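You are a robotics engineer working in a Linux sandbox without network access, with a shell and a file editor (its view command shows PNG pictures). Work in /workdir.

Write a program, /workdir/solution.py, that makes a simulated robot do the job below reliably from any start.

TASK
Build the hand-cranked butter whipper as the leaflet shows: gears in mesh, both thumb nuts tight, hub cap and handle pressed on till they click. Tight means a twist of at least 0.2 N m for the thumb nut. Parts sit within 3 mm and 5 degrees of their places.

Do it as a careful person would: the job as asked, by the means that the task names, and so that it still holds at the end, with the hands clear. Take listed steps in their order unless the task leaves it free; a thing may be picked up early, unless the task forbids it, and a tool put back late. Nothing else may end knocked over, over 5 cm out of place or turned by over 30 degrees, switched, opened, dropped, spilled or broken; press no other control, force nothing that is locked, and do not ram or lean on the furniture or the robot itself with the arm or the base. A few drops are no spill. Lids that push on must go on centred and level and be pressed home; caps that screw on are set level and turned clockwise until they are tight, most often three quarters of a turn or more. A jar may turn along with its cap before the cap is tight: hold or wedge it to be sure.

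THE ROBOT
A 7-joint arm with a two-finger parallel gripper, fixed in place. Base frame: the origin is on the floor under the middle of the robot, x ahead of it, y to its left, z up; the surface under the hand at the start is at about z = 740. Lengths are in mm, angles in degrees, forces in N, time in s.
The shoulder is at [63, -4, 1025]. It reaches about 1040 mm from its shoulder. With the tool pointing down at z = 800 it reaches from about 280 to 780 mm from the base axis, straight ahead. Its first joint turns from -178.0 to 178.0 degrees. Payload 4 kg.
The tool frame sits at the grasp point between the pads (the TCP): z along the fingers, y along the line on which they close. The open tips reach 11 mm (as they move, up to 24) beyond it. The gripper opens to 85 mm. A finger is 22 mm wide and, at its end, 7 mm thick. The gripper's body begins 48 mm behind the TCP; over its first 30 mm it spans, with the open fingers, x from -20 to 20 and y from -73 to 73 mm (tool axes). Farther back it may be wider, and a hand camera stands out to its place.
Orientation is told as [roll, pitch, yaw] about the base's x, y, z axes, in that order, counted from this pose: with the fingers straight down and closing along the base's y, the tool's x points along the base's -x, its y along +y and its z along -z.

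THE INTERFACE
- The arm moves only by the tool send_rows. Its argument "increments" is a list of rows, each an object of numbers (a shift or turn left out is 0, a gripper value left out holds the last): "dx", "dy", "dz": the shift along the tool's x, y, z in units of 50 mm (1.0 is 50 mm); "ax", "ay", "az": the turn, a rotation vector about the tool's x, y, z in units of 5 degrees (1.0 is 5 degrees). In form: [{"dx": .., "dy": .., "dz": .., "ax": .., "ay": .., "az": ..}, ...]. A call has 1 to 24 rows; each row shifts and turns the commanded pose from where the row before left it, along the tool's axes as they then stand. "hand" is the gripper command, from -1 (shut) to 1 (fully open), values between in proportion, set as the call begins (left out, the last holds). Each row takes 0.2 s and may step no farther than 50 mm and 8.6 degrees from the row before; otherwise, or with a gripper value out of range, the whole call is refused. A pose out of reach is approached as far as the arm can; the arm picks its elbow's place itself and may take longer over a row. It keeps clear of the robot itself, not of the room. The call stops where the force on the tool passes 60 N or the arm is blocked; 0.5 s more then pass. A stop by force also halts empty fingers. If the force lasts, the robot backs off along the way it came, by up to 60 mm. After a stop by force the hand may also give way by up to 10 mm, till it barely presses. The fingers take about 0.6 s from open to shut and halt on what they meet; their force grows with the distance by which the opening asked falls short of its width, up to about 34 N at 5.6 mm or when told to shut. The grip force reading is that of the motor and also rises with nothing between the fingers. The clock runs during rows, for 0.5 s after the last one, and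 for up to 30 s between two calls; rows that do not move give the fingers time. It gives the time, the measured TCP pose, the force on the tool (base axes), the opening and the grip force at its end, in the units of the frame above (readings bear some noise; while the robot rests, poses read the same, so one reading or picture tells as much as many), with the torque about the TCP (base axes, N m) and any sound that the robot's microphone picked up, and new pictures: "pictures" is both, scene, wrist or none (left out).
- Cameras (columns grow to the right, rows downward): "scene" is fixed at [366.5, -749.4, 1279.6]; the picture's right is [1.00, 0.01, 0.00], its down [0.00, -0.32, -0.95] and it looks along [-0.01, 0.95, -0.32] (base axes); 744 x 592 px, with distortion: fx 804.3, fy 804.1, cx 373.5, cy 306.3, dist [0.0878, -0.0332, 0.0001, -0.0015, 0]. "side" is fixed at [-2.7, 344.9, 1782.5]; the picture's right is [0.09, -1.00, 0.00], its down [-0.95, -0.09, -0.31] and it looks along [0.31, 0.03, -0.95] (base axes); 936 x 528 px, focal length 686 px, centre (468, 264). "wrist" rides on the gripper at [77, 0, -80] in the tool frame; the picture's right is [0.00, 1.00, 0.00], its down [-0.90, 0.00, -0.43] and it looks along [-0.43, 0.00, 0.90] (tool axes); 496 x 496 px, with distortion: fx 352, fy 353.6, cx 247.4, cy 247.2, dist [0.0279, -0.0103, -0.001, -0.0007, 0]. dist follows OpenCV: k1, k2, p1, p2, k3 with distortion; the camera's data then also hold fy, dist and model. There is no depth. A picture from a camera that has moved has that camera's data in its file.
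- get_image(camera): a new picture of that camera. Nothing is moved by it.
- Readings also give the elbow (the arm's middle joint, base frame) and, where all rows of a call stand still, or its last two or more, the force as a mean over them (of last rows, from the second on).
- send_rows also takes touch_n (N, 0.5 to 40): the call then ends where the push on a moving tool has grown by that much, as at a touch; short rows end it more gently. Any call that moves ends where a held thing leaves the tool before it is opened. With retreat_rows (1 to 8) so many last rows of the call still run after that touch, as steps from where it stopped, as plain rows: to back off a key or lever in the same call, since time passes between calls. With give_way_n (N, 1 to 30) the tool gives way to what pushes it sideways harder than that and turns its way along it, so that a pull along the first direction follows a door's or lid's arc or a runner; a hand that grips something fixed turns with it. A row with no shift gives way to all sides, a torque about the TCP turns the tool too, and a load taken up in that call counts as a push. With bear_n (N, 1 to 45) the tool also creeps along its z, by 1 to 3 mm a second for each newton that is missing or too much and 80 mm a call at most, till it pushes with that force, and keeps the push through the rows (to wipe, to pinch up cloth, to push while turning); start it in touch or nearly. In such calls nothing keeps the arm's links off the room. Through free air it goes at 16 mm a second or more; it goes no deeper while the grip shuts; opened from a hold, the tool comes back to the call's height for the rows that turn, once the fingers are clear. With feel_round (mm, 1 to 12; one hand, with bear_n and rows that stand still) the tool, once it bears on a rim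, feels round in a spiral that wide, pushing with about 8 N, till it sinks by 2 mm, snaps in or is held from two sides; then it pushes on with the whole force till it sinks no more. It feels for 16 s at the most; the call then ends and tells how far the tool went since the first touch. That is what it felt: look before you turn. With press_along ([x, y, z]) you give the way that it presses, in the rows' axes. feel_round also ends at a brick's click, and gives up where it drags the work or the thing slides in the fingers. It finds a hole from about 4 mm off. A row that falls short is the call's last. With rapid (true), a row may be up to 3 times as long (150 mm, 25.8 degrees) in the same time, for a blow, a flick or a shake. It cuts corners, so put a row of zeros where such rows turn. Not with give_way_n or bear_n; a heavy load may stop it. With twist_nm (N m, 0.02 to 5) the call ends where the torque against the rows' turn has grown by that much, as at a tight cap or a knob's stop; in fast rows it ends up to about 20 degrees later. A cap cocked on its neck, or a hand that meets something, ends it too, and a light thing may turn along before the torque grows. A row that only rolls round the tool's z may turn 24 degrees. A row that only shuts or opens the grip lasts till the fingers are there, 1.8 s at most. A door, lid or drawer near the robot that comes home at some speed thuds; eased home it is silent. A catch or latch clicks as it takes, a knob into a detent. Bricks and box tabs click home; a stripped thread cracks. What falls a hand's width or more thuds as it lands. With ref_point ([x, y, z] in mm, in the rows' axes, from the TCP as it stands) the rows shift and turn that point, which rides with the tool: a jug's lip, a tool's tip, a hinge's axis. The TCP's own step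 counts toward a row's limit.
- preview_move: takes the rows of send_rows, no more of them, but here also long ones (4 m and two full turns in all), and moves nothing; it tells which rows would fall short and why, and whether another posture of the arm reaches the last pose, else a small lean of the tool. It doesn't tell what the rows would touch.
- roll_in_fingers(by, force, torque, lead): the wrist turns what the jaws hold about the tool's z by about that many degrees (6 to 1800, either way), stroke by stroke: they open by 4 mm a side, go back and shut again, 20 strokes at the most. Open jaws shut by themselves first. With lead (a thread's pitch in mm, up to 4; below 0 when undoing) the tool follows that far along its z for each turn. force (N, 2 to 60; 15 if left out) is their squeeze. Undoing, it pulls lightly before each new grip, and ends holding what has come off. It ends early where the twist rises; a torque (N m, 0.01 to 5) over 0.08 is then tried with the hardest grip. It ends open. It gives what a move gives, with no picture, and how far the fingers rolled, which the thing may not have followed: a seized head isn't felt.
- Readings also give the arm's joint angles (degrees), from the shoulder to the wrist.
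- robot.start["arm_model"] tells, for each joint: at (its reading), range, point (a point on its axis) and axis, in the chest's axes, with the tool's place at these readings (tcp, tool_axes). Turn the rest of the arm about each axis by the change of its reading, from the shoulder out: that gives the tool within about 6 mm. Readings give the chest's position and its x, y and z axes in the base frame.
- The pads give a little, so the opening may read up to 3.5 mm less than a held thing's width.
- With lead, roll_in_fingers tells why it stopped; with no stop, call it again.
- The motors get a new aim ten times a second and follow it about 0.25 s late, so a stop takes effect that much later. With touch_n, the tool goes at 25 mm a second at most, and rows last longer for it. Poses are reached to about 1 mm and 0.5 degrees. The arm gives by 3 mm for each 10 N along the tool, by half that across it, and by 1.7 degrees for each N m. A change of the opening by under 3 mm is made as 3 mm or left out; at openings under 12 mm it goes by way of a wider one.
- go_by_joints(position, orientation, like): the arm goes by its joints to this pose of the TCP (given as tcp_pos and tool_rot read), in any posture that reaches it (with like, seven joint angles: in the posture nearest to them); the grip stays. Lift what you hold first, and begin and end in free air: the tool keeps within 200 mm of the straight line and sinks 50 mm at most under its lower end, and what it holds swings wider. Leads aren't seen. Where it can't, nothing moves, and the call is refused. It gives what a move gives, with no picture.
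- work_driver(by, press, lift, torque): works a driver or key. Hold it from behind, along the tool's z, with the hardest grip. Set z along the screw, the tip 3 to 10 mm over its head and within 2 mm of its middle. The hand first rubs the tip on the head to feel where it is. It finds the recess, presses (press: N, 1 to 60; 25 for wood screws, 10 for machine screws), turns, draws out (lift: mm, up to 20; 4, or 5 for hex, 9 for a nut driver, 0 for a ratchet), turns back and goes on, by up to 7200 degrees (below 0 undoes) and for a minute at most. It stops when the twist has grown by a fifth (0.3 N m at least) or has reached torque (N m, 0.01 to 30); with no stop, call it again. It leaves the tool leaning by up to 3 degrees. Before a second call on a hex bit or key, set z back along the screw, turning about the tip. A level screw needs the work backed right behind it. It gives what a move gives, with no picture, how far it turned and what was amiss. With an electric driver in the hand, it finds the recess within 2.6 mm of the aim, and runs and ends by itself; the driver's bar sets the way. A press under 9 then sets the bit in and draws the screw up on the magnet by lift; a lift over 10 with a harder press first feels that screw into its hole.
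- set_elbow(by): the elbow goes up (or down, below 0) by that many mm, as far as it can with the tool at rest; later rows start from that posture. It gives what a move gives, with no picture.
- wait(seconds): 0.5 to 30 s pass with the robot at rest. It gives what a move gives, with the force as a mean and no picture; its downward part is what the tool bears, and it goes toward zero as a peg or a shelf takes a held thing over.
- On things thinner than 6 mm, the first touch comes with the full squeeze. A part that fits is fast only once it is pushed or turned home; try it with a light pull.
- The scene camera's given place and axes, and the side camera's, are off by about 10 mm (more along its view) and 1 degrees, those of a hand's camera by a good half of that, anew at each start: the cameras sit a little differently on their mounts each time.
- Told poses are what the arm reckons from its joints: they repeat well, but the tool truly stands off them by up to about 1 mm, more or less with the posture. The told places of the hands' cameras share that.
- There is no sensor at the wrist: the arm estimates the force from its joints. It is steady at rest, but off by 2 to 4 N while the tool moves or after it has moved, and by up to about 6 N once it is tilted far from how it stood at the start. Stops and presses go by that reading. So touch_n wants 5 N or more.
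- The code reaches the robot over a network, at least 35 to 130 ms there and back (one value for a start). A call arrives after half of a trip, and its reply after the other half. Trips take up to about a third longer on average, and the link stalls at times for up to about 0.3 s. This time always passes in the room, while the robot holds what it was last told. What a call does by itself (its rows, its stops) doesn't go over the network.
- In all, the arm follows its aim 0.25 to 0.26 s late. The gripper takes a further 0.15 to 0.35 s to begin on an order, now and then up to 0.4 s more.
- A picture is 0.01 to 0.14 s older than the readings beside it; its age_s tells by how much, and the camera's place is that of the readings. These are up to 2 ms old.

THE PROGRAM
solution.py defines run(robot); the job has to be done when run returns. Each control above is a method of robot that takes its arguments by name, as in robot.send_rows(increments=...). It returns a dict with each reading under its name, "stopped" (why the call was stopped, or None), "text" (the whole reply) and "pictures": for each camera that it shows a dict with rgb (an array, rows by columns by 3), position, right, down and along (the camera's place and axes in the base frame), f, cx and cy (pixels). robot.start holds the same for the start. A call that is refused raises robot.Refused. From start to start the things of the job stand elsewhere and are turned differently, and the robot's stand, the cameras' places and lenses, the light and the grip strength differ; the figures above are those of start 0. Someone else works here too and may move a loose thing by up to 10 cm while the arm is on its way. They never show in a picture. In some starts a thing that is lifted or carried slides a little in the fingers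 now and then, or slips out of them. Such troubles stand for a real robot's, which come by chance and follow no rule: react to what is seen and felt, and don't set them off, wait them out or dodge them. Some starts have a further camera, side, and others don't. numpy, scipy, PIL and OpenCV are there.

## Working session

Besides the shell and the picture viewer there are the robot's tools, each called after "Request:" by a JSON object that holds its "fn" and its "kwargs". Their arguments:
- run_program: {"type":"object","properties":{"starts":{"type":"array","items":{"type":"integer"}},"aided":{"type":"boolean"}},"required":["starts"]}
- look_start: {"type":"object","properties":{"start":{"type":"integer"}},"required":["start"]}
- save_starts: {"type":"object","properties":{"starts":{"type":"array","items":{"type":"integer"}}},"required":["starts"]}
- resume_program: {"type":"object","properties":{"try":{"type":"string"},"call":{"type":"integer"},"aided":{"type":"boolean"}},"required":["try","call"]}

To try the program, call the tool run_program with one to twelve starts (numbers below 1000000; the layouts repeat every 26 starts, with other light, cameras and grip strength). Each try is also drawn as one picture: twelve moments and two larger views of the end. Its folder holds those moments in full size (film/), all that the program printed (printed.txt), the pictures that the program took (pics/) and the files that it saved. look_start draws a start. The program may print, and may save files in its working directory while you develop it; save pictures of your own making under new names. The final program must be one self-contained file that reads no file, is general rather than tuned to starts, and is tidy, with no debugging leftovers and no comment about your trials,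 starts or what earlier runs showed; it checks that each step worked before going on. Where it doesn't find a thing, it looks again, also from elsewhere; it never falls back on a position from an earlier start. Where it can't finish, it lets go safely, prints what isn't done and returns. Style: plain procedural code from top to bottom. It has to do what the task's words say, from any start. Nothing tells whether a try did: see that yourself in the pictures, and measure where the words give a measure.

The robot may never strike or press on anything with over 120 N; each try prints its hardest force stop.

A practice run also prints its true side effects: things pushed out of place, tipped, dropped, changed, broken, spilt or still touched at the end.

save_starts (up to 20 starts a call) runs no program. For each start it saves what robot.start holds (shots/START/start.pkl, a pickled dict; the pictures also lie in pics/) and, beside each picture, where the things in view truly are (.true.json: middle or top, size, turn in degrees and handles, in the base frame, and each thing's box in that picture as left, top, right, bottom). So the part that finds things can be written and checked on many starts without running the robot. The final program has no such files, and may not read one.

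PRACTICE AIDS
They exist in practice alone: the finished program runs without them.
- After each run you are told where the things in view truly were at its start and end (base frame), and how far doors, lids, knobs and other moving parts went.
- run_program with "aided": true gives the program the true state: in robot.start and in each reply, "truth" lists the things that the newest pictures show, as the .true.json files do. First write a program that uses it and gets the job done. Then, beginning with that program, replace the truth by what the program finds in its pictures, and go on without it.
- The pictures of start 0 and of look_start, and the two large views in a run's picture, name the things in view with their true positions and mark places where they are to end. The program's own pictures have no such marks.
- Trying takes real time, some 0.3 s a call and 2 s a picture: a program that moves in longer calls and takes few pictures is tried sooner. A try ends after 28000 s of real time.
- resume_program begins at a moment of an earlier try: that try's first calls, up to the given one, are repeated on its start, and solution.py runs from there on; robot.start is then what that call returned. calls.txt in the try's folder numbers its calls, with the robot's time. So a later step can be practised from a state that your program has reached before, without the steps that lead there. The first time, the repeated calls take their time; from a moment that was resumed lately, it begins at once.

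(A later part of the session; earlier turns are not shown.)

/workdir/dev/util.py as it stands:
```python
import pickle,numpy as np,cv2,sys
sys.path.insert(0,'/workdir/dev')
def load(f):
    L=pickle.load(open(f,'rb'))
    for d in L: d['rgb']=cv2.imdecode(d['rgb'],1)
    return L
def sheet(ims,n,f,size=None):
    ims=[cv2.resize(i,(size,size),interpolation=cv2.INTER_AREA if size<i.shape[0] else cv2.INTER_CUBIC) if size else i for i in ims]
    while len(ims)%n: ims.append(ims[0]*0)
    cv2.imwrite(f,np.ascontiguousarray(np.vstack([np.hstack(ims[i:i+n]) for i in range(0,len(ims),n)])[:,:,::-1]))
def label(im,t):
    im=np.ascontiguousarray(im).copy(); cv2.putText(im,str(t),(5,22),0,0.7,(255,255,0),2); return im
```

```bash
cd /workdir && cat src/60_planning.py src/80_taking.py
```

```text
# ---------------------------------------------------------------- choosing a grasp

def box_points(low, high, spacing):
    """Points on the faces of a box."""
    sides = [np.linspace(a, b, int((b - a) / spacing) + 2) for a, b in zip(low, high)]
    points = np.stack(np.meshgrid(*sides), -1).reshape(-1, 3)
    return points[((points == low) | (points == high)).any(1)]


def hand_points(gap):
    """Points on the hand's surface, in the tool's frame. The fingertips may come close to what lies below them."""
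    boxes = finger_boxes(gap)[:4]
    boxes[0, 1] += 1, 0, -1.5
    finger = np.vstack([box_points(*box, spacing) for box, spacing in zip(boxes, (3, 4, 5, 7))])
    body = [box_points(*box, 8) for box in (([-30, -40, -95], [30, 40, -48]), ([38, -25, -128], [105, 25, -73]),
                                            ([-60, -25, -130], [-30, 25, -82]), ([35, -48, -168], [83, 48, -126]))]
    wrist = [np.column_stack([ring(42.0, np.arange(0, 360, 15)), np.full(24, z)]) for z in range(-300, -85, 12)]
    return np.vstack([finger, finger * [1, -1, 1]] + body + wrist)


ANY_YAW = np.arange(0, 360, 15)
ASTRIDE_A_GAP = np.arange(15, 360, 30)  # each pad meets two teeth of twelve
LEANS = (0, 8, -8, 16, -16, 24, -24, 32, 40)
STEEP_LEANS = (-55, -45, -30, -22, -15, 0, 15, 25, 35, 45, 55)
ABOVE_PART = 45.0
CLASH = 200  # the cost of a pose in which the hand would touch something


def hold(width, spots, yaws=ANY_YAW, leans=LEANS):
    """How a part is held: its width there, and upright frames at the fingertips' depth, closing along their y."""
    return SimpleNamespace(width=width, frames=[spot @ turn(z=yaw) for spot in spots for yaw in yaws], leans=leans)


HOLDS = {
    'bowl': hold(3, [turn(z=yaw) @ at(0, 44.8, 48) for yaw in ANY_YAW], (0, 180)),
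    'beater': hold(10.2, [at(z=52)]),
    'lid': hold(7.8, [at(RED_X, 0, 21)]),
    'pinion': hold(26.9, [at(z=2)], ASTRIDE_A_GAP),
    'blue gear': hold(26.9, [at(z=12.5)], ASTRIDE_A_GAP),
    'red gear': hold(18, [at(z=20)]),
    'sleeve': hold(17, [at(z=11)]),
    'bar': hold(28, [at(x, 0, z) for x in (0, -12) for z in (-1, 0.8)], (0, 180), LEANS[:7]),
    'nut': hold(27, [at(z=2.5)]),
    'crank': hold(28, [at(z=1.5)], (0, 180)),
    'cap': hold(20, [at(z=2)]),
    'handle': hold(26, [at(z=17)]),
}

# Where a part that is not upright may be pinched; these frames lie midway between the pads.
PINCHES = {
    'beater': hold(10.2, [at(z=58)], ANY_YAW[:12]),
    'lid': hold(26, [at(-POST_X, 0, 3), at(POST_X, 0, 3)], [0]),
    'pinion': hold(26.9, [at(z=5)], ASTRIDE_A_GAP[:6]),
    'blue gear': hold(50.6, [at(z=5)], ANY_YAW[:12]),
    'red gear': hold(58.6, [at(z=5)], ANY_YAW[:12]),
    'sleeve': hold(17, [at(z=16)], ANY_YAW[:12]),
    'nut': hold(27, [at(z=8)], ANY_YAW[:12]),
    'cap': hold(20, [at(z=6)], ANY_YAW[:12]),
    'handle': hold(26, [at(z=22.5)], ANY_YAW[:12]),
}


def hold_lying(thing):
    """How a part is held that is not upright: from above, across those of its pinches that lie most nearly level."""
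    pinch, floor, spots = PINCHES[thing.name], max(TABLE, floor_of(thing.name, thing.pose)), []
    places = [thing.pose @ frame for frame in pinch.frames]
    slopes = [abs(np.degrees(np.arcsin(place[2, 1]))) for place in places]
    for frame, place, slope in zip(pinch.frames, places, slopes):
        if slope < min(slopes) + 16 and place[2, 3] > max(other[2, 3] for other in places) - 10:
            depth = min(11, place[2, 3] - floor - 2 - slope / 2) + 24 - fingertip(pinch.width)
            spots.append(frame @ turn(y=np.degrees(np.arctan2(place[2, 0], place[2, 2]))) @ at(z=-depth))
    return hold(pinch.width, spots, (0, 180), STEEP_LEANS)


def tool_at(frame, lean):
    """The tool's pose with its fingertips at the frame, leaning about the line on which they close."""
    corner_drop = 7 * abs(np.sin(np.radians(lean)))
    deeper = np.sign(lean) * 5 * (abs(lean) > 40)  # or only the pads' corners would hold
    return frame @ at(-deeper, 0, corner_drop) @ DOWN @ turn(y=lean) @ at(np.clip(lean / 2, -4, 4), 0, -24.2)


def strain(tool, rise):
    """The cost of a pose for the arm, which must also be able to rise from it."""
    arm, risen, lean = arm_for(tool), arm_for(raised(tool, rise)), 180 - tilt_of(tool)
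    forward, sideways = ring(arm.bend, abs(arm.twist))[0]
    awkward = [lean / 12, arm.roll / 50, max(0, risen.stretch - 690, 330 - arm.stretch) / 12,
               max(0, risen.bend - 95, 20 - arm.bend) / 6, np.clip(0.2 * sideways - forward, 0, sideways) / 4]
    failures = sum(apart(tool, other) < 30 and norm((tool - other)[:3, :3]) < 0.6 for other in S.shunned)
    beyond = [risen.stretch - FULL_STRETCH, LEAST_STRETCH - arm.stretch, risen.bend - 112, lean - 80,
              abs(arm.roll) - (150 if abs(arm.twist) > 50 else 170)]
    return np.square(awkward).sum() + 80 * failures + sum(300 + 20 * excess for excess in beyond if excess > 0)


def crowding(obstacles, tool, hand):
    """The cost of the hand's nearness to the table, to known things and to foreign ones."""
    points, cost = apply(tool, hand), 0.0
    for tree, limit in ((obstacles, np.inf), (S.foreign, 120)):
        gaps = np.minimum(tree.query(points, distance_upper_bound=14)[0], points[:, 2] - TABLE)
        nearest = np.maximum(np.sort(gaps)[:8], 0)
        cost = max(cost, min(limit, 10 * np.exp(-nearest / 2).sum() + CLASH * (nearest[0] < 1.3)))
    return cost


def crowding_from_above(obstacles, tool, hand):
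    return max(crowding(obstacles, raised(tool, z), hand) for z in (0, 10, 22, 45, 75))


def open_gap(width):
    return max(width + 12, 22)


def loose_gap(width):
    return max(width + 6, 16)


def turnovers(name, frame):
    """Poses on the free spot in which a part, held at the frame, is turned towards upright; each with a cost."""
    skin, options = SHAPES[name].skin, []
    tipping = np.degrees(np.arctan2(skin[:, 1].max(), skin[:, 2].mean()))
    for angle in (-120, -105, -90, 0, 90, 105, 120):
        stance = resting(name, turn(y=angle) @ inv(frame))
        for pose in [at(*S.free_spot, TABLE, yaw) @ stance for yaw in range(0, 360, 30)]:
            cost = tilt_of(pose)
            if cost > tipping - 8:  # it is half way there, and best lies with its top aslant towards the robot
                heading = np.degrees(np.arctan2(pose[1, 2], pose[0, 2])) - azimuth(pose)
                cost = 150 + 3 * abs(cost - 90) + abs(wrap(heading - 135)) / 3
            options += [(raised(pose, height), cost + 2 * height) for height in (0, 6, 12)]
    return options


def choose_grasp(thing, seats, rise, hovering=False):
    """The best way to take a thing and bring it to one of the seats, each a (pose, cost), or else to turn it over."""
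    how = hold_lying(thing) if tilt_of(thing.pose) > 45 else HOLDS[thing.name]
    here, there = obstacles_of([thing, *all_but(thing)]), obstacles_of(all_but(thing))
    opened, loosened = hand_points(open_gap(how.width)), hand_points(loose_gap(how.width))
    options = []
    for frame in how.frames:
        for lean in how.leans:
            grasp = tool_at(frame, lean)
            tool = thing.pose @ grasp
            detour = hovering * min(12, (apart(tool, S.aim) + norm(rotvec(inv(S.aim) @ tool))) / 4)
            options.append((strain(tool, ABOVE_PART) + detour, frame, grasp))
    best, known = SimpleNamespace(cost=np.inf), {}
    for cost, frame, grasp in sorted(options, key=lambda option: option[0]):
        if cost >= best.cost:
            break
        ends = [(cost + extra + strain(seat @ grasp, rise), seat)
                for seat, extra in seats or turnovers(thing.name, frame) if cost + extra < best.cost]
        ends = sorted([end for end in ends if end[0] < best.cost], key=lambda end: end[0])
        crowded = crowding_from_above(here, thing.pose @ grasp, opened) if ends else 0
        for total, seat in ends:
            if total + crowded < best.cost:
                key = (np.round(seat @ grasp, 2) + 0.0).tobytes()
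                if key not in known:
                    known[key] = crowding(there, seat @ grasp, loosened)
                if total + crowded + known[key] < best.cost:
                    best = SimpleNamespace(cost=total + crowded + known[key], crowded=crowded, thing=thing, frame=frame,
                                           grasp=grasp, width=how.width, seat=seat, seats=seats, rise=rise)
    return best


def choose_shove(thing):
    """Where the shut fingers start and end to slide a part into the open, or None if they have no room anywhere."""
    skin, hand = apply(thing.pose, SHAPES[thing.name].skin[::5]), hand_points(0)
    here, there, options = obstacles_of(S.things), obstacles_of(all_but(thing)), []
    leans = [turn(), *[turn(*lean) for lean in ring(25, np.arange(0, 360, 45))]]
    attitudes = [lean @ turn(z=yaw) @ DOWN @ at(z=-fingertip(0)) for lean in leans for yaw in range(0, 360, 45)]
    attitudes = [raised(attitude, -apply(attitude, hand)[:, 2].min()) for attitude in attitudes]
    for angle in range(0, 360, 10):
        way = at(*skin[:, :2].mean(0), max(TABLE, skin[:, 2].min()) + 4, angle)
        ahead, aside, _ = apply(inv(way), skin).T
        rear = ahead[np.abs(aside) < 12].min()
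        gaps = [there.query(skin[::5] + shift * way[:3, 0], distance_upper_bound=40)[0] for shift in (0, 10, 25, 50)]
        room = 3 * np.minimum(gaps[-1], 40).mean() - 20 * max(0, min(1.5, gaps[0].min()) - np.min(gaps))
        remoteness = max(0, radius(way @ at(50)) - max(600, radius(way)))
        for attitude in attitudes:
            tools = [way @ at(rear + x) @ attitude for x in (-20, 0, 20, 45)]
            options.append((strain(tools[0], ABOVE_PART) + remoteness - room, tools))
    for cost, tools in sorted(options, key=lambda option: option[0]):
        free = cost < 60 and all(crowding(there, tool, hand) < 20 for tool in tools)
        if free and crowding_from_above(here, tools[0], hand) < 20:
            dbg('  shove', cost, (inv(S.base.pose) @ tools[0])[:3, 3], (inv(S.base.pose) @ tools[-1])[:3, 3], 180 - tilt_of(tools[0]))
            return tools[0], tools[-1]
    return None


# ---------------------------------------------------------------- taking a part

def screens(thing):
    """The shapes and poses of the other things that may hide part of this one."""
    near = [other for other in all_but(thing) if other is S.held or apart(other.pose, thing.pose) < 130]
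    return [(SHAPES[other.name], other.pose) for other in near if other.name != 'leaflet' and not other.lost]


def lower(goal, force=6.0, beyond=3.0):
    """Goes straight down to the goal and a little beyond, up to a touch. Returns how far above the goal it ends."""
    above = at_level(goal, S.aim)
    send(line(S.aim, above) + line(above, raised(goal, -beyond), 4), touch_n=force)
    return S.tool[2, 3] - goal[2, 3]


def go_up():
    height = overhead(S.aim)[2, 3] - S.aim[2, 3]
    if height > 1:
        send(upwards(height))


def loose_parts(name):
    """The parts of that name that still lie on the table, after a search for those whose place is unknown."""
    for thing in [thing for thing in S.things if thing.lost]:
        S.tried_in_vain.append(thing.pose)
        if not search(thing.name, thing):
            raise Missing(f'the {thing.name} is nowhere to be seen')
    found = [thing for thing in S.things if thing.name == name and not thing.built] or search(name)
    if not found:
        raise Missing(f'the {name} is nowhere to be seen')
    return found


def settle_either_way_up(thing, view):
    """Fits a part that looks much the same on its head as on its foot."""
    poses = sorted([thing.pose, thing.pose @ at(z=height_of(thing.name)) @ turn(x=180)], key=tilt_of)
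    on_foot, on_head = [settle(thing.name, pose, [view], screens(thing)) for pose in poses]
    dbg('  way up', on_foot[1], on_head[1], agreement(thing.name + ' foot', on_head[0], [view]))
    return on_head if agreement(thing.name + ' foot', on_head[0], [view]) > 0.22 else on_foot


def confirm(thing, view):
    """Corrects a loose part's pose from a close view, or finds that it is gone."""
    expected = thing.pose
    if thing.name + ' foot' in SHAPES and abs(expected[2, 2]) > 0.7:
        pose, share = settle_either_way_up(thing, view)
    else:
        pose, share = settle(thing.name, expected, [view], screens(thing))
    dbg('  confirm', thing.name, view.index, share, (pose - thing.pose)[:3, 3], wrap(yaw_of(pose) - yaw_of(thing.pose)))
    if share < 0.36 or share < 0.5 and not coloured_like(thing.name, pose, [view]):
        raise Trouble('it is no longer where it was')
    thing.pose, thing.lost = pose, False
    if abs(tilt_of(pose) - tilt_of(expected)) > 90:
        raise Trouble('it stands the other way up')


def shove(thing):
    """Slides a part that the fingers cannot get round out into the open."""
    way = choose_shove(thing)
    if way:
        send(route(raised(way[0], ABOVE_PART)), 0)
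        if lower(way[0], 7, 0) < 4:
            send(line(S.aim, way[1], 5), touch_n=10)
            send(line(S.aim, way[0], 10)[:1])


def shun(plan, trouble):
    """Notes that the plan's grasp has failed, so that the next plan tries another. Returns the trouble."""
    S.shunned.append(plan.thing.pose @ plan.grasp)
    return Trouble(trouble)


def approach(plan):
    """Brings the open fingers over a loose part and looks at it. Returns the plan, made anew for what it shows."""
    for _ in range(3):
        above = raised(plan.thing.pose @ plan.grasp, ABOVE_PART)
        dbg(plan.thing.name, 'plan', plan.cost, above[:3, 3], 'lean', 180 - tilt_of(above), 'rolls', arm_for(above).roll, arm_for(plan.seat @ plan.grasp).roll)
        plan.thing.lost = True  # until the picture shows it
        if strain(plan.thing.pose @ plan.grasp, ABOVE_PART) > 550:
            raise Trouble('it seems to lie out of reach')
        if plan.crowded >= CLASH:
            shove(plan.thing)
            raise Trouble('the fingers have no room round it')
        way = route(above)
        if plan.crowded > 20:  # there is little room, so the hand feels its way down
            send(way[:-2], open_gap(plan.width))
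            if not send(straight_to(above, 8), touch_n=12):
                raise shun(plan, 'the hand has no room over it')
            way = []
        confirm(plan.thing, look(way, open_gap(plan.width)))
        plan = choose_grasp(plan.thing, plan.seats, plan.rise, hovering=True)
        change = inv(above) @ raised(plan.thing.pose @ plan.grasp, ABOVE_PART)
        if norm(change[:3, 3]) < 16 and norm(rotvec(change)) < 20:
            break
    return plan


def pick_up(plan):
    """Takes and lifts a part. Returns the seat that suits the grasp."""
    plan = approach(plan)
    thing, expected = plan.thing, plan.thing.pose
    goal = expected @ plan.grasp
    send(straight_to(raised(goal, ABOVE_PART - 5)))
    left = lower(goal, 7, 0)
    view = look()
    pose, share = fit(thing.name, expected, [view], [1.5, 1.5, 0.3, 0, 0, 2], screens(thing), COARSE)
    dbg('  around', view.index, 'left', left, share, (pose - expected)[:3, 3], (view.tool - goal)[:3, 3])
    if left > 2.5 or apart(pose, expected) > 2.5 or share < 0.3:
        thing.lost = share < 0.15 or has_tumbled(thing.name, expected)
        raise Trouble('the fingers did not get round it')
    set_gap(0)
    if abs(S.reply['finger_gap'] - plan.width) > 2.5:
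        raise shun(plan, 'the fingers did not close on it')
    off_centre = (inv(view.tool) @ pose @ plan.frame)[1, 3]
    thing.grip, thing.frame = at(y=-off_centre) @ inv(view.tool) @ pose, plan.frame
    thing.gap, thing.home, thing.share, S.held = S.reply['finger_gap'], pose, share, thing
    check_grip(look(upwards(35)), [1, 0.7, 0.3, 0.7, 1.5, 2])
    return plan.seat


SLIDES = [at(), at(z=-3), at(z=-7), at(4), at(-4), turn(y=7), turn(y=-7)]


def check_grip(view, spreads=(0.5, 0.3, 0.3, 0.4, 0.7, 1)):
    """Measures how the held part sits in the fingers; it may have slid."""
    thing = S.held
    expected = view.tool @ thing.grip
    pivot = expected @ thing.frame @ at(z=6)
    pose, share = fit(thing.name, expected, [view], spreads, pivot=pivot)
    if share < 0.88 * thing.share:
        guesses = [pivot @ slide @ inv(pivot) @ expected for slide in SLIDES]
        slid, better = best_of(fit(thing.name, guess, [view], [3, 0.5, 3, 1, 5, 4], (), COARSE, pivot)
                               for guess in guesses)
        dbg('  slid?', share, better, (inv(pivot) @ slid @ inv(expected) @ pivot)[:3, 3], rotvec(inv(pivot) @ slid @ inv(expected) @ pivot))
        if better > share + 0.14:
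            pose, share = slid, better
    dbg('  grip', view.index, share, (inv(pivot) @ pose @ inv(expected) @ pivot)[:3, 3], rotvec(inv(pivot) @ pose @ inv(expected) @ pivot), 'gap', view.gap)
    thing.pose, thing.grip, thing.share = pose, inv(view.tool) @ pose, share


def let_go():
    """Stops pressing, opens the fingers a little and takes the hand up."""
    gap, S.held = loose_gap(S.reply['finger_gap']), None
    send([at_level(S.aim, S.tool)], gap)
    go_up()


def put_down(pose):
    """Sets the held part down on the table."""
    thing = S.held
    check_grip(look(carrying(raised(pose @ inv(thing.grip), 25))))
    lower(pose @ inv(thing.grip), beyond=5)
    thing.pose = pose
    let_go()


def find_free_spot():
    """The middle of a free stretch of the table within easy reach."""
    free = vacant(S.free_table) & ~footprint('base', S.base.pose, 40)
    room = np.minimum(cv2.distanceTransform(np.uint8(free), cv2.DIST_L2, 5) * CELL, 100)
    out = (map_cells() - SHOULDER[:2]) @ [1, 1j]
    merit = room - np.abs(np.abs(out) - 560) / 6 - np.abs(np.angle(out, deg=True) - 30) / 4
    dbg('  free spot', map_cells().reshape(-1, 2)[merit.argmax()], room.ravel()[merit.argmax()])
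    return map_cells().reshape(-1, 2)[merit.argmax()]


def stopovers(plan):
    """Poses on a free stretch of the table, each with the cost of taking the part from there to its seat."""
    name, spot = plan.thing.name, find_free_spot()
    twins = [SimpleNamespace(name=name, pose=at(*spot, TABLE, yaw) @ stance)
             for stance in KINDS[name].stances if stance is not ON_REST for yaw in range(0, 360, 30)]
    return [(twin.pose, choose_grasp(twin, plan.seats, plan.rise).cost) for twin in twins]


def turn_over(thing):
    """Lets a part that has tumbled down on a free stretch of the table, as nearly upright as the hand can."""
    S.free_spot = find_free_spot()
    plan = choose_grasp(thing, None, 25)
    dbg('  turn over', thing.name, plan.cost, tilt_of(thing.pose), '->', tilt_of(plan.seat), 'leans', 180 - tilt_of(thing.pose @ plan.grasp), 180 - tilt_of(plan.seat @ plan.grasp))
    put_down(pick_up(plan))
    thing.lost = not search(thing.name, thing)


def fetch(name, seats, rise):
    """Takes a part so that it can go to one of the seats, setting it down on the way if no single grasp will do."""
    for _ in range(4):
        parts = [thing for thing in loose_parts(name) if not has_tumbled(name, thing.pose)]
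        if parts:
            break
        turn_over(loose_parts(name)[0])
    else:
        raise Trouble('it does not stay upright')
    plan = min([choose_grasp(thing, seats, rise) for thing in parts], key=lambda plan: plan.cost)
    if plan.cost > 150:
        detour = choose_grasp(plan.thing, stopovers(plan), 25)
        dbg('  detour', plan.cost, detour.cost)
        if detour.cost < plan.cost - 30:
            put_down(pick_up(detour))
            plan = choose_grasp(plan.thing, seats, rise)
    return pick_up(plan)
```

```bash
cd /workdir && cut -c1-200 runs/045_start332/log.txt | head -40; cat dev/lab.py tmp/t3.py; python tmp/t3.py 045_start332 30 31 32 56 57 58
```

```text
20 calibration 0.51 [ 1.  -2.   6.8] [ 0.1  0.3 -0. ]
20 survey, missing []
20 ==== STEP 0 bowl clock 52.1
20 bowl plan 1.64 [125.4 617.9 856.7] lean 0.0 rolls -8.96 28.63
21   confirm bowl 19 0.69 [-0.  -0.2  0.1] 0.0
24   around 20 left 0.04 0.64 [ 0.  -0.1 -0.1] [-0.2 -0.7  0.4]
26   grip 21 0.67 [ 0.  -0.1 -0. ] [-0.1 -0.3 -0. ] gap 3.1
27   grip 22 0.7 [0.  0.1 0.1] [-0.1 -0.   0. ] gap 3.1
27   whipper 0.5 [ 0. -0.] -0.01 free 0.55 [ 0.1 -0.3] -0.33
27   off [ 0.4 -0.4 30.1] [-0.4  0.2 -0.2]
28   lowered 0 left -0.21 [-0.2  1. ] [0.3, 0.2, 1.1]
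31   whipper 23 0.51 [0.  0.1 0. ] -0.09
31   seated 0.83 [-0.2  1.   0.2] 0.0
31 ==== STEP 1 beater clock 106.9
31 beater plan 7.94 [384.  702.4 862.8] lean 16.0 rolls 16.07 3.55
32   confirm beater 24 0.61 [-0.1  0.1 -0.1] -0.21
35   around 25 left -0.11 0.6 [0.6 0.2 0. ] [ 0.2 -0.2  0.9]
37   grip 26 0.57 [ 0.   0.3 -0.1] [-0.5  0.6 -0.3] gap 10.5
39 DROP beater 12/18 from [  0.7 -79.8  93.7] tilt 0.17 shot 27 truth [(array([ -29., -154.,   29.]), 98)]
39 TROUBLE beater it slipped out of the fingers
42   whipper 27 0.69 [-0. -0.  0.] 0.03
45    askew 0.27 0.3 [496.2 619.1 745.5] 13.79 742.29
45    askew 0.15 0.18 [496.  379.8 740.9] 8.95 738.29
45    askew 0.07 0.13 [408.8 775.6 743.8] 19.01 735.6
45 found again beater [539.4 605.6 777.2] tilt 115.17 from [415.4 549.5 838.9]
45   free spot [168. 582.] 87.19
45   turn over beater 66.79 115.17 -> 10.95 leans 56.13 50.0
45 beater plan 66.79 [476.  618.5 817.2] lean 56.13 rolls -65.81 47.65
47   confirm beater 31 0.54 [ 0.8  0.2 -1.9] 0.8
50   around 32 left 39.31 0.56 [-0.5  0.2 -0.1] [-0.3  0.4 39.7]
50 TROUBLE beater the fingers did not get round it
54   whipper 33 0.63 [-0.6 -1.2  0. ] 1.02
57    askew 0.14 0.2 [637.  322.9 738.4] 16.79 731.92
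57    askew 0.25 0.3 [498.7 620.4 740.4] 12.8 737.11
57    askew 0.16 0.17 [490.8 387.1 741.4] 9.56 738.35
62    perch 0 0.21 [-15.9 -49.3   5.8] 2.52 True
62    perch 0 0.22 [ 6.  43.9  4. ] 2.54 False
62    perch 0 0.2 [-25.9 -58.7   4.9] 3.56 True
62    perch 0 0.22 [88.  -3.  10.9] 3.57 True
62    perch 0 0.21 [ 89.3 -18.1   6.5] 3.82 True
import sys,glob,pickle,time; sys.path.insert(0,'/workdir/dev')
for f in sorted(glob.glob('/workdir/src/*.py')): exec(compile(open(f).read(),f,'exec'))
from util import sheet,label
np.set_printoptions(precision=2,suppress=True,linewidth=170)
def mkview(d):
    p=dict(d); p['rgb']=cv2.imdecode(d['rgb'],1)
    v=view_of(dict(pictures={'wrist':p},tcp_pos=d['tcp_pos'],tool_rot=d['tool_rot'],finger_gap=d['finger_gap'])); v.tag=d.get('tag'); v.truth=d.get('truth'); v.raw=p['rgb']; return v
def views(f):
    L=pickle.load(open(f,'rb'))
    if isinstance(L,dict): L=L['shots']
    return [mkview(d) for d in L]
def overlay(v,items,others=(),z=3,size=None,centre=None,fingers=False):
    im=cv2.resize(np.clip(255*(v.rgb/255)**0.8,0,255).astype(np.uint8),None,fx=z,fy=z,interpolation=cv2.INTER_CUBIC); allp=[]
    for form,pose in items:
        rows=visible_edges(v,SHAPES[form] if isinstance(form,str) else form,pose,others)
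        px=project(v,apply(inv(camera_of(v))@pose,rows[:,:3])); allp.append(px)
        for p,w in zip(px,rows[:,9]): cv2.circle(im,tuple(np.round(((p+0.5)*z-0.5)*16).astype(int).tolist()),14,(0,255,255) if w>0.8 else (255,0,255),-1,cv2.LINE_AA,4)
    if fingers:
        u,w=np.meshgrid(np.arange(496),np.arange(496)); d=np.stack([(u-v.lens[0,2])/v.lens[0,0],(w-v.lens[1,2])/v.lens[1,1],u*0+1.],-1).reshape(-1,3)*400
        m=behind_fingers(v,apply(camera_of(v),d),0).reshape(496,496).astype(np.uint8)
        cv2.drawContours(im,cv2.findContours(cv2.resize(m,None,fx=z,fy=z),cv2.RETR_LIST,cv2.CHAIN_APPROX_NONE)[0],-1,(255,255,0),1)
    if size:
        allp=np.vstack(allp) if allp else np.zeros((0,2))
        c=(np.array(centre) if centre is not None else (allp.min(0)+allp.max(0))/2 if len(allp) else np.array([248,248]))*z
        im=cv2.getRectSubPix(im,(size,size),(float(round(c[0]))-.5,float(round(c[1]))-.5))
    return im
S.tried_in_vain=[]
NAMES={'whipper base':'base','whipper bowl':'bowl','geared lid':'lid','bridge bar':'bar','wire beater':'beater','brass pinion':'pinion','blue double gear':'blue gear','red crank gear':'red gear','crank arm':'crank','black spacer sleeve':'sleeve','thumb nut':'nut','black hub cap':'cap','wooden crank handle':'handle','whipper leaflet':'leaflet'}
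def true_pose(t):
    n=NAMES[t['name']]; c=t['centre']; z=c[2]-t['size'][2]/2
    if n=='handle' and t['tilt']>45: return at(c[0],c[1],c[2]-13,t['yaw'])@ON_SIDE
    if abs(z-740)<1: z=740
    P=at(c[0],c[1],z,t['yaw'])
    return P@at(-22) if n=='crank' else P@at(4,0) if n=='beater' else P
X0=nudge([1.7,-0.79,10.75,-0.61,-0.54,0.14])
def load_run(d):
    L=pickle.load(open(d+'/shots.pkl','rb')); V=[]
    for x in L:
        v=mkview(x); v.tool=x['tool']; v.mount=x['mount']; v.held=x['held']; v.things=x['things']; v.joints=x['joint angles']; V.append(v)
    return V
def truths(V):
    T=[]
    for v in V:
        for t in v.truth or []:
            if t['name'] in NAMES and not any(o['name']==t['name'] and o['centre']==t['centre'] for o in T): T.append(t)
    return [(NAMES[t['name']],true_pose(t)@at(0,-90*(t['name']=='whipper leaflet'))) for t in T]
def dbg(*a): pass
S.shunned=[]
def calib(A):
    S.mount=np.eye(4); S.calibrated=False; S.things=[]; views=A[14:19]; base=spot_base(views)
    base = fit_mount(views, base, [6, 6, 6, 0.6, 0.6, 0.6, 8, 8, 0, 4], (16, 12, 10, 8, 6, 5))
    for used in (views, A[:19], A[:19]): base = fit_mount(used, base)
    S.calibrated=True
    return base,min(agreement('base', base, [view]) for view in views)
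exec(open('/workdir/dev/lab.py').read())
r=sys.argv[1]; L=pickle.load(open(f'runs/{r}/shots.pkl','rb')); ims=[]
for k in map(int,sys.argv[2:]):
    x=L[k]; v=mkview(x); v.tool=x['tool']; S.mount=x['mount']; S.calibrated=True
    near=min([(n,p) for n,p,b in x['things'] if not b],key=lambda a:norm((a[1]-v.tool)[:3,3]-40*v.tool[:3,2]*0))
    if x['held']: near=(x['held'][0],v.tool@x['held'][1])
    ims.append(label(overlay(v,[near],z=1),f'{k} {near[0]}'))
while len(ims)%4: ims.append(ims[0]*0)
cv2.imwrite('tmp/a.jpg',np.vstack([np.hstack(ims[i:i+4]) for i in range(0,len(ims),4)])[:,:,::-1])
```

View /workdir/tmp/a.jpg

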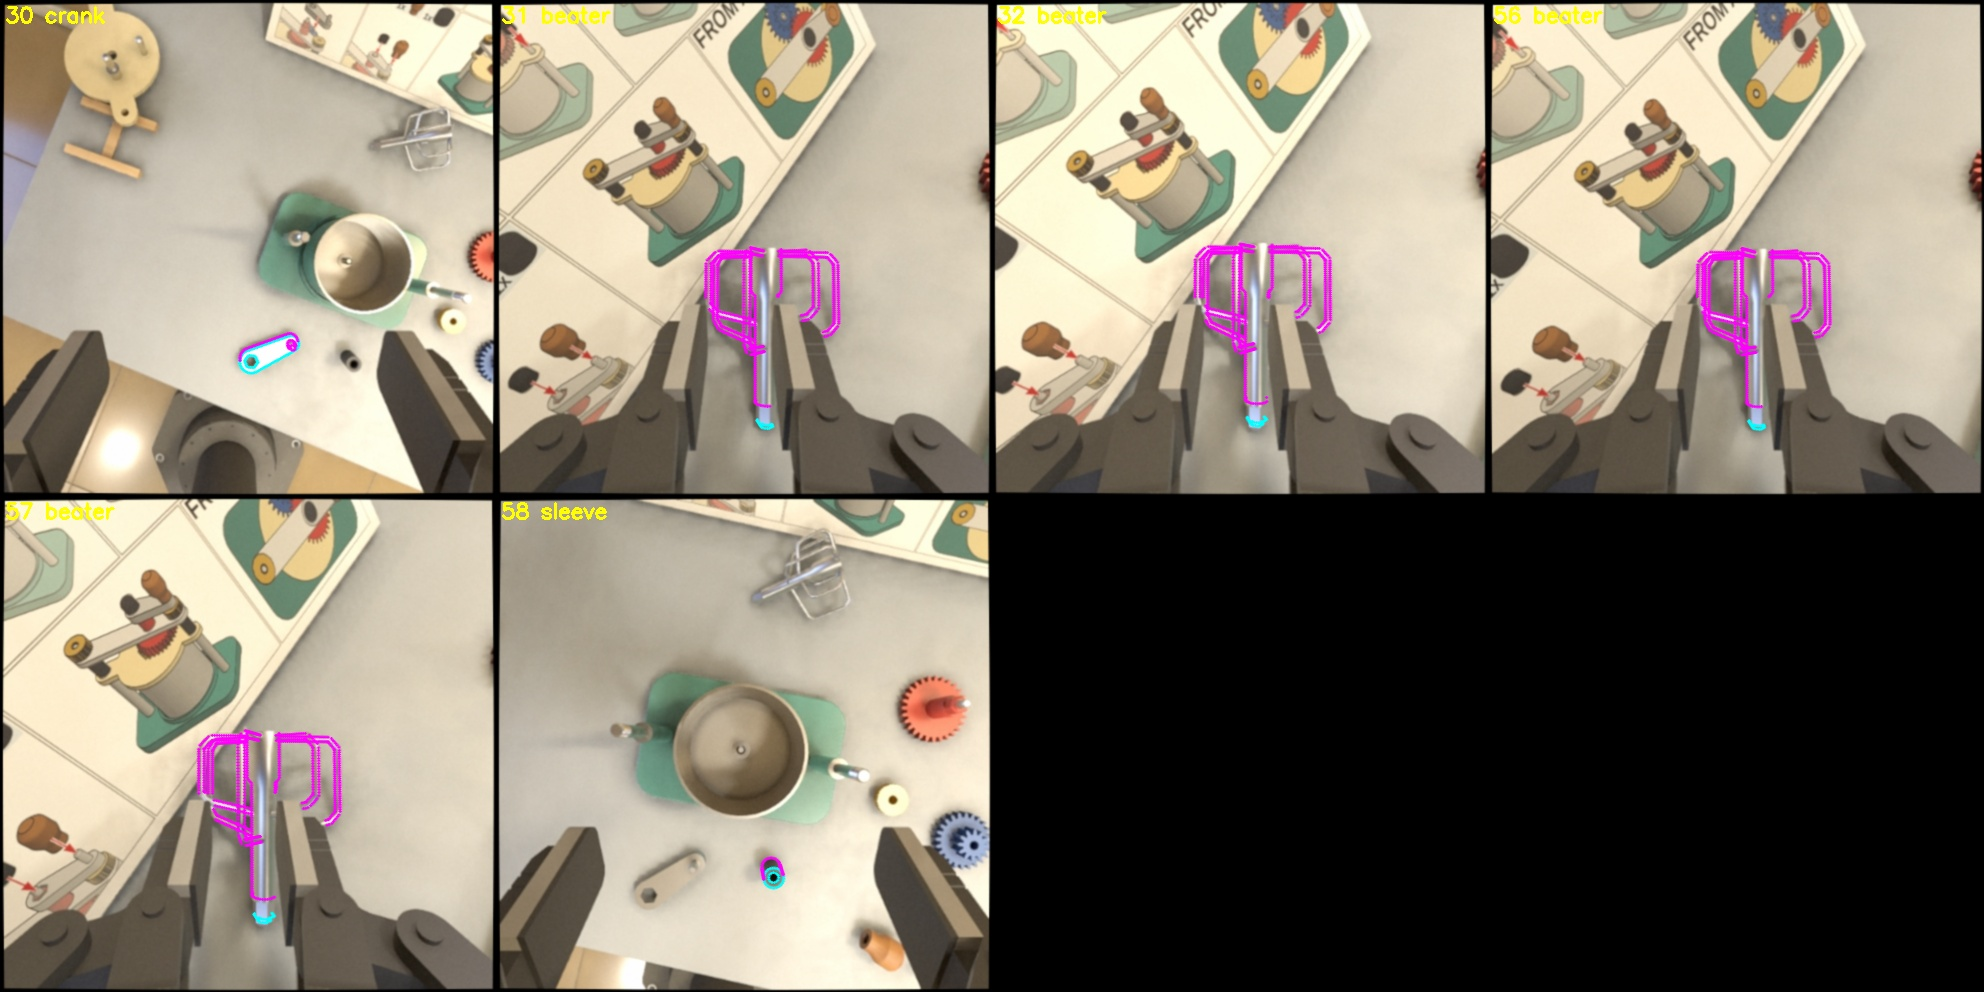

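```bash
cd /workdir && cat dev/wrap.py; sed -n 45,52p runs/045_start332/calls.txt | cut -c1-400; sed -n 78,84p runs/045_start332/calls.txt | cut -c1-400
```

```text
# ================================================================ DEV ONLY
import pickle, time, traceback
np.set_printoptions(precision=1, suppress=True, linewidth=170)
DEV = SimpleNamespace(shots=[], trace=[], n=0, truth=[], log=open('log.txt', 'w'), t0=time.time())
NAMES={'whipper base':'base','whipper bowl':'bowl','geared lid':'lid','bridge bar':'bar','wire beater':'beater','brass pinion':'pinion','blue double gear':'blue gear','red crank gear':'red gear','crank arm':'crank','black spacer sleeve':'sleeve','thumb nut':'nut','black hub cap':'cap','wooden crank handle':'handle','whipper leaflet':'leaflet'}
def dbg(*a):
    print(DEV.n, *[round(float(x), 2) if isinstance(x, (float, np.floating)) else x for x in a], file=DEV.log, flush=True)
_note, _look, _run = note, look, run
def note(reply):
    DEV.n += 1
    if reply.get('truth'): DEV.truth = reply['truth']
    if reply.get('stopped') and "row's line" not in reply['stopped'] and 'torque grew' not in reply['stopped']: dbg('   STOPPED', reply['stopped'][:110])
    if 'out of reach' in reply['text']: dbg('   REACH', [l for l in reply['text'].split('\n') if 'reach' in l][0][:150], reply['tcp_pos'], reply['joint angles'])
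    if reply.get('heard'): dbg('   heard', reply['heard'])
    DEV.trace.append({k: reply.get(k) for k in ('clock', 'tcp_pos', 'tool_rot', 'joint angles', 'contact_force', 'ft_torque', 'finger_gap', 'grasp_force', 'stopped')})
    _note(reply)
def look(poses=(), gap=None):
    v = _look(poses, gap); r = S.reply
    d = {k: r[k] for k in ('tcp_pos', 'tool_rot', 'finger_gap', 'joint angles')}; d.update(r['pictures']['wrist'])
    d.update(tag=f'c{DEV.n}', truth=r.get('truth'), tool=v.tool, mount=S.mount, held=(S.held.name, S.held.grip) if S.held else None,
             things=[(t.name, t.pose, t.built) for t in S.things])
    d['rgb'] = cv2.imencode('.png', d['rgb'])[1]; DEV.shots.append(d); v.index = len(DEV.shots) - 1
    return v
def run(robot):
    DEV.n = -1
    try:
        _run(robot)
        if any(t.name == 'handle' and t.built for t in S.things): side_views()
    except Exception: print(traceback.format_exc()[-1500:])
    finally:
        pickle.dump(DEV.trace, open('trace.pkl', 'wb')); pickle.dump(DEV.shots, open('shots.pkl', 'wb')); print('calls', DEV.n, 'pics', len(DEV.shots), 'real', round(time.time() - DEV.t0), 'clock', S.reply['clock'])
_build = build
def build(step):
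    k = [i for i, s in enumerate(ALL_STEPS) if s is step][0]
    state = {a: b for a, b in vars(S).items() if a not in ('robot', 'reply')}
    pickle.dump((k, state), open(f'state_{DEV.n}.pkl', 'wb')); dbg('==== STEP', k, step.name, 'clock', S.reply['clock'])
    _build(step)
ALL_STEPS = list(STEPS)
def side_views():
    c = built('crank').pose @ at(25, 0, 5); ob = obstacles_of(S.things); dbg('==== SIDE', len(DEV.shots))
    for side in (90, -90):
        P = [at(*c[:3, 3], yaw_of(c) + side + d) @ DOWN @ turn(y=lean) @ at(z=-75) for lean in (-35, -20) for d in (-20, 0, 20)]
        cost = lambda p: strain(p, 40) + crowding(ob, p, hand_points(85))
        p = min(P, key=cost)
        if cost(p) < 100: look(route(p), 85)
    go_up()
45 130.1 s send_rows
46 131.6 s send_rows
47 149.5 s send_rows
48 151.7 s send_rows
49 154.0 s send_rows
50 155.4 s send_rows
51 156.4 s send_rows
52 157.7 s send_rows
78 267.1 s send_rows
79 269.7 s send_rows
80 272.2 s send_rows
81 273.9 s send_rows
82 274.8 s send_rows
83 275.9 s send_rows
84 278.6 s send_rows
```

```bash
cd /workdir && cat > tmp/q1.py <<'E'
exec(open('/workdir/dev/lab.py').read())
T=pickle.load(open('runs/045_start332/trace.pkl','rb'))
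for i in list(range(45,53))+list(range(77,84)):
    t=T[i]; print(i,t['clock'],t['tcp_pos'],t['tool_rot'],t['contact_force'],t['ft_torque'],t['joint angles'],(t['stopped'] or '')[:120])
E
python tmp/q1.py; ls runs/045_start332 runs/045_start332/film
```

```text
45 131.6 [277.8, 542.9, 1049.8] [0.0, 25.0, -112.1] [0.6, 0.0, -1.3] [0.16, 0.1, -0.17] [51.5, 23.3, -24.7, 84.1, 14.9, 50.2, -11.5] 
46 149.5 [475.6, 618.7, 965.5] [-11.5, 33.1, 158.8] [1.0, 0.3, 0.1] [0.08, 0.09, -0.11] [73.5, 57.1, 15.5, 39.6, 19.9, 71.0, -88.7] 
47 151.7 [475.8, 619.6, 817.7] [-23.1, 52.7, 151.0] [0.4, 0.5, 1.3] [0.28, 0.31, -0.14] [88.7, 71.1, 32.1, 59.2, 34.9, 47.5, -120.4] 
48 154.0 [477.6, 618.7, 812.1] [-23.1, 52.7, 151.0] [0.3, 1.5, 0.6] [0.22, 0.24, -0.21] [88.0, 71.3, 30.8, 59.1, 36.6, 47.5, -121.6] 
49 155.4 [477.7, 619.4, 811.0] [-22.8, 52.6, 151.3] [0.2, 1.8, 1.3] [0.2, 0.22, -0.15] [87.8, 71.5, 30.7, 58.8, 36.3, 47.7, -121.2] stopped in row 4: the force on the tool changed by as much as was asked; the commanded pose now lies on the row's line, 
50 156.4 [476.6, 618.3, 811.4] [-22.9, 52.6, 151.2] [0.4, 1.9, 1.2] [0.19, 0.26, -0.23] [88.1, 71.3, 30.8, 59.3, 36.5, 47.4, -121.5] 
51 157.7 [476.9, 618.6, 811.2] [-23.2, 52.5, 150.9] [1.5, 2.2, 2.7] [0.19, 0.43, -0.2] [88.0, 71.3, 30.8, 59.3, 36.4, 47.3, -121.7] 
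52 160.4 [475.9, 617.9, 966.3] [-23.5, 52.5, 150.7] [-0.3, 1.7, 0.7] [0.05, 0.22, -0.3] [87.3, 58.0, 29.4, 56.8, 35.2, 56.6, -108.7] 
77 267.1 [476.1, 619.1, 963.1] [-6.4, 20.0, 161.2] [0.2, 0.3, -0.4] [0.07, 0.06, -0.14] [65.6, 64.7, 14.8, 16.6, 4.9, 89.1, -77.7] 
78 269.7 [476.0, 619.2, 818.2] [-23.3, 52.6, 150.5] [0.3, 1.9, -0.1] [-0.02, 0.23, -0.28] [90.8, 72.3, 38.0, 59.2, 27.4, 46.0, -116.7] 
79 272.2 [477.3, 618.8, 812.5] [-23.3, 52.6, 151.1] [0.8, 1.3, 0.2] [0.01, 0.29, -0.14] [90.9, 72.7, 38.2, 59.9, 27.6, 44.8, -117.1] 
80 273.9 [477.1, 619.5, 802.8] [-22.6, 52.4, 151.3] [0.4, 2.3, 0.4] [0.01, 0.34, -0.31] [90.4, 73.7, 37.8, 58.7, 27.1, 45.4, -116.9] stopped in row 6: the force on the tool changed by as much as was asked; the commanded pose now lies on the row's line, 
81 274.8 [477.1, 619.2, 803.8] [-23.0, 52.7, 150.9] [1.2, 3.9, 2.4] [-0.04, 0.53, -0.37] [90.6, 73.8, 38.1, 58.7, 27.2, 45.5, -117.3] 
82 275.9 [477.3, 619.2, 804.5] [-23.1, 52.5, 150.9] [1.0, 4.9, 2.5] [-0.15, 0.39, -0.48] [90.6, 73.6, 38.1, 59.0, 27.2, 45.2, -117.3] 
83 278.6 [476.8, 618.2, 967.2] [-23.6, 52.5, 150.7] [0.2, 0.6, -1.2] [0.09, -0.01, -0.09] [90.1, 59.3, 37.2, 57.0, 27.3, 54.6, -104.7] 
runs/045_start332:
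calls.txt
film
film.png
log.txt
pics
printed.txt
shots.pkl
solution.py
state_20.pkl
state_31.pkl
trace.pkl

runs/045_start332/film:
00_0s.png
01_21s.png
02_38s.png
03_52s.png
04_98s.png
05_117s.png
06_150s.png
07_186s.png
08_234s.png
09_284s.png
10_357s.png
11_408s.png
```

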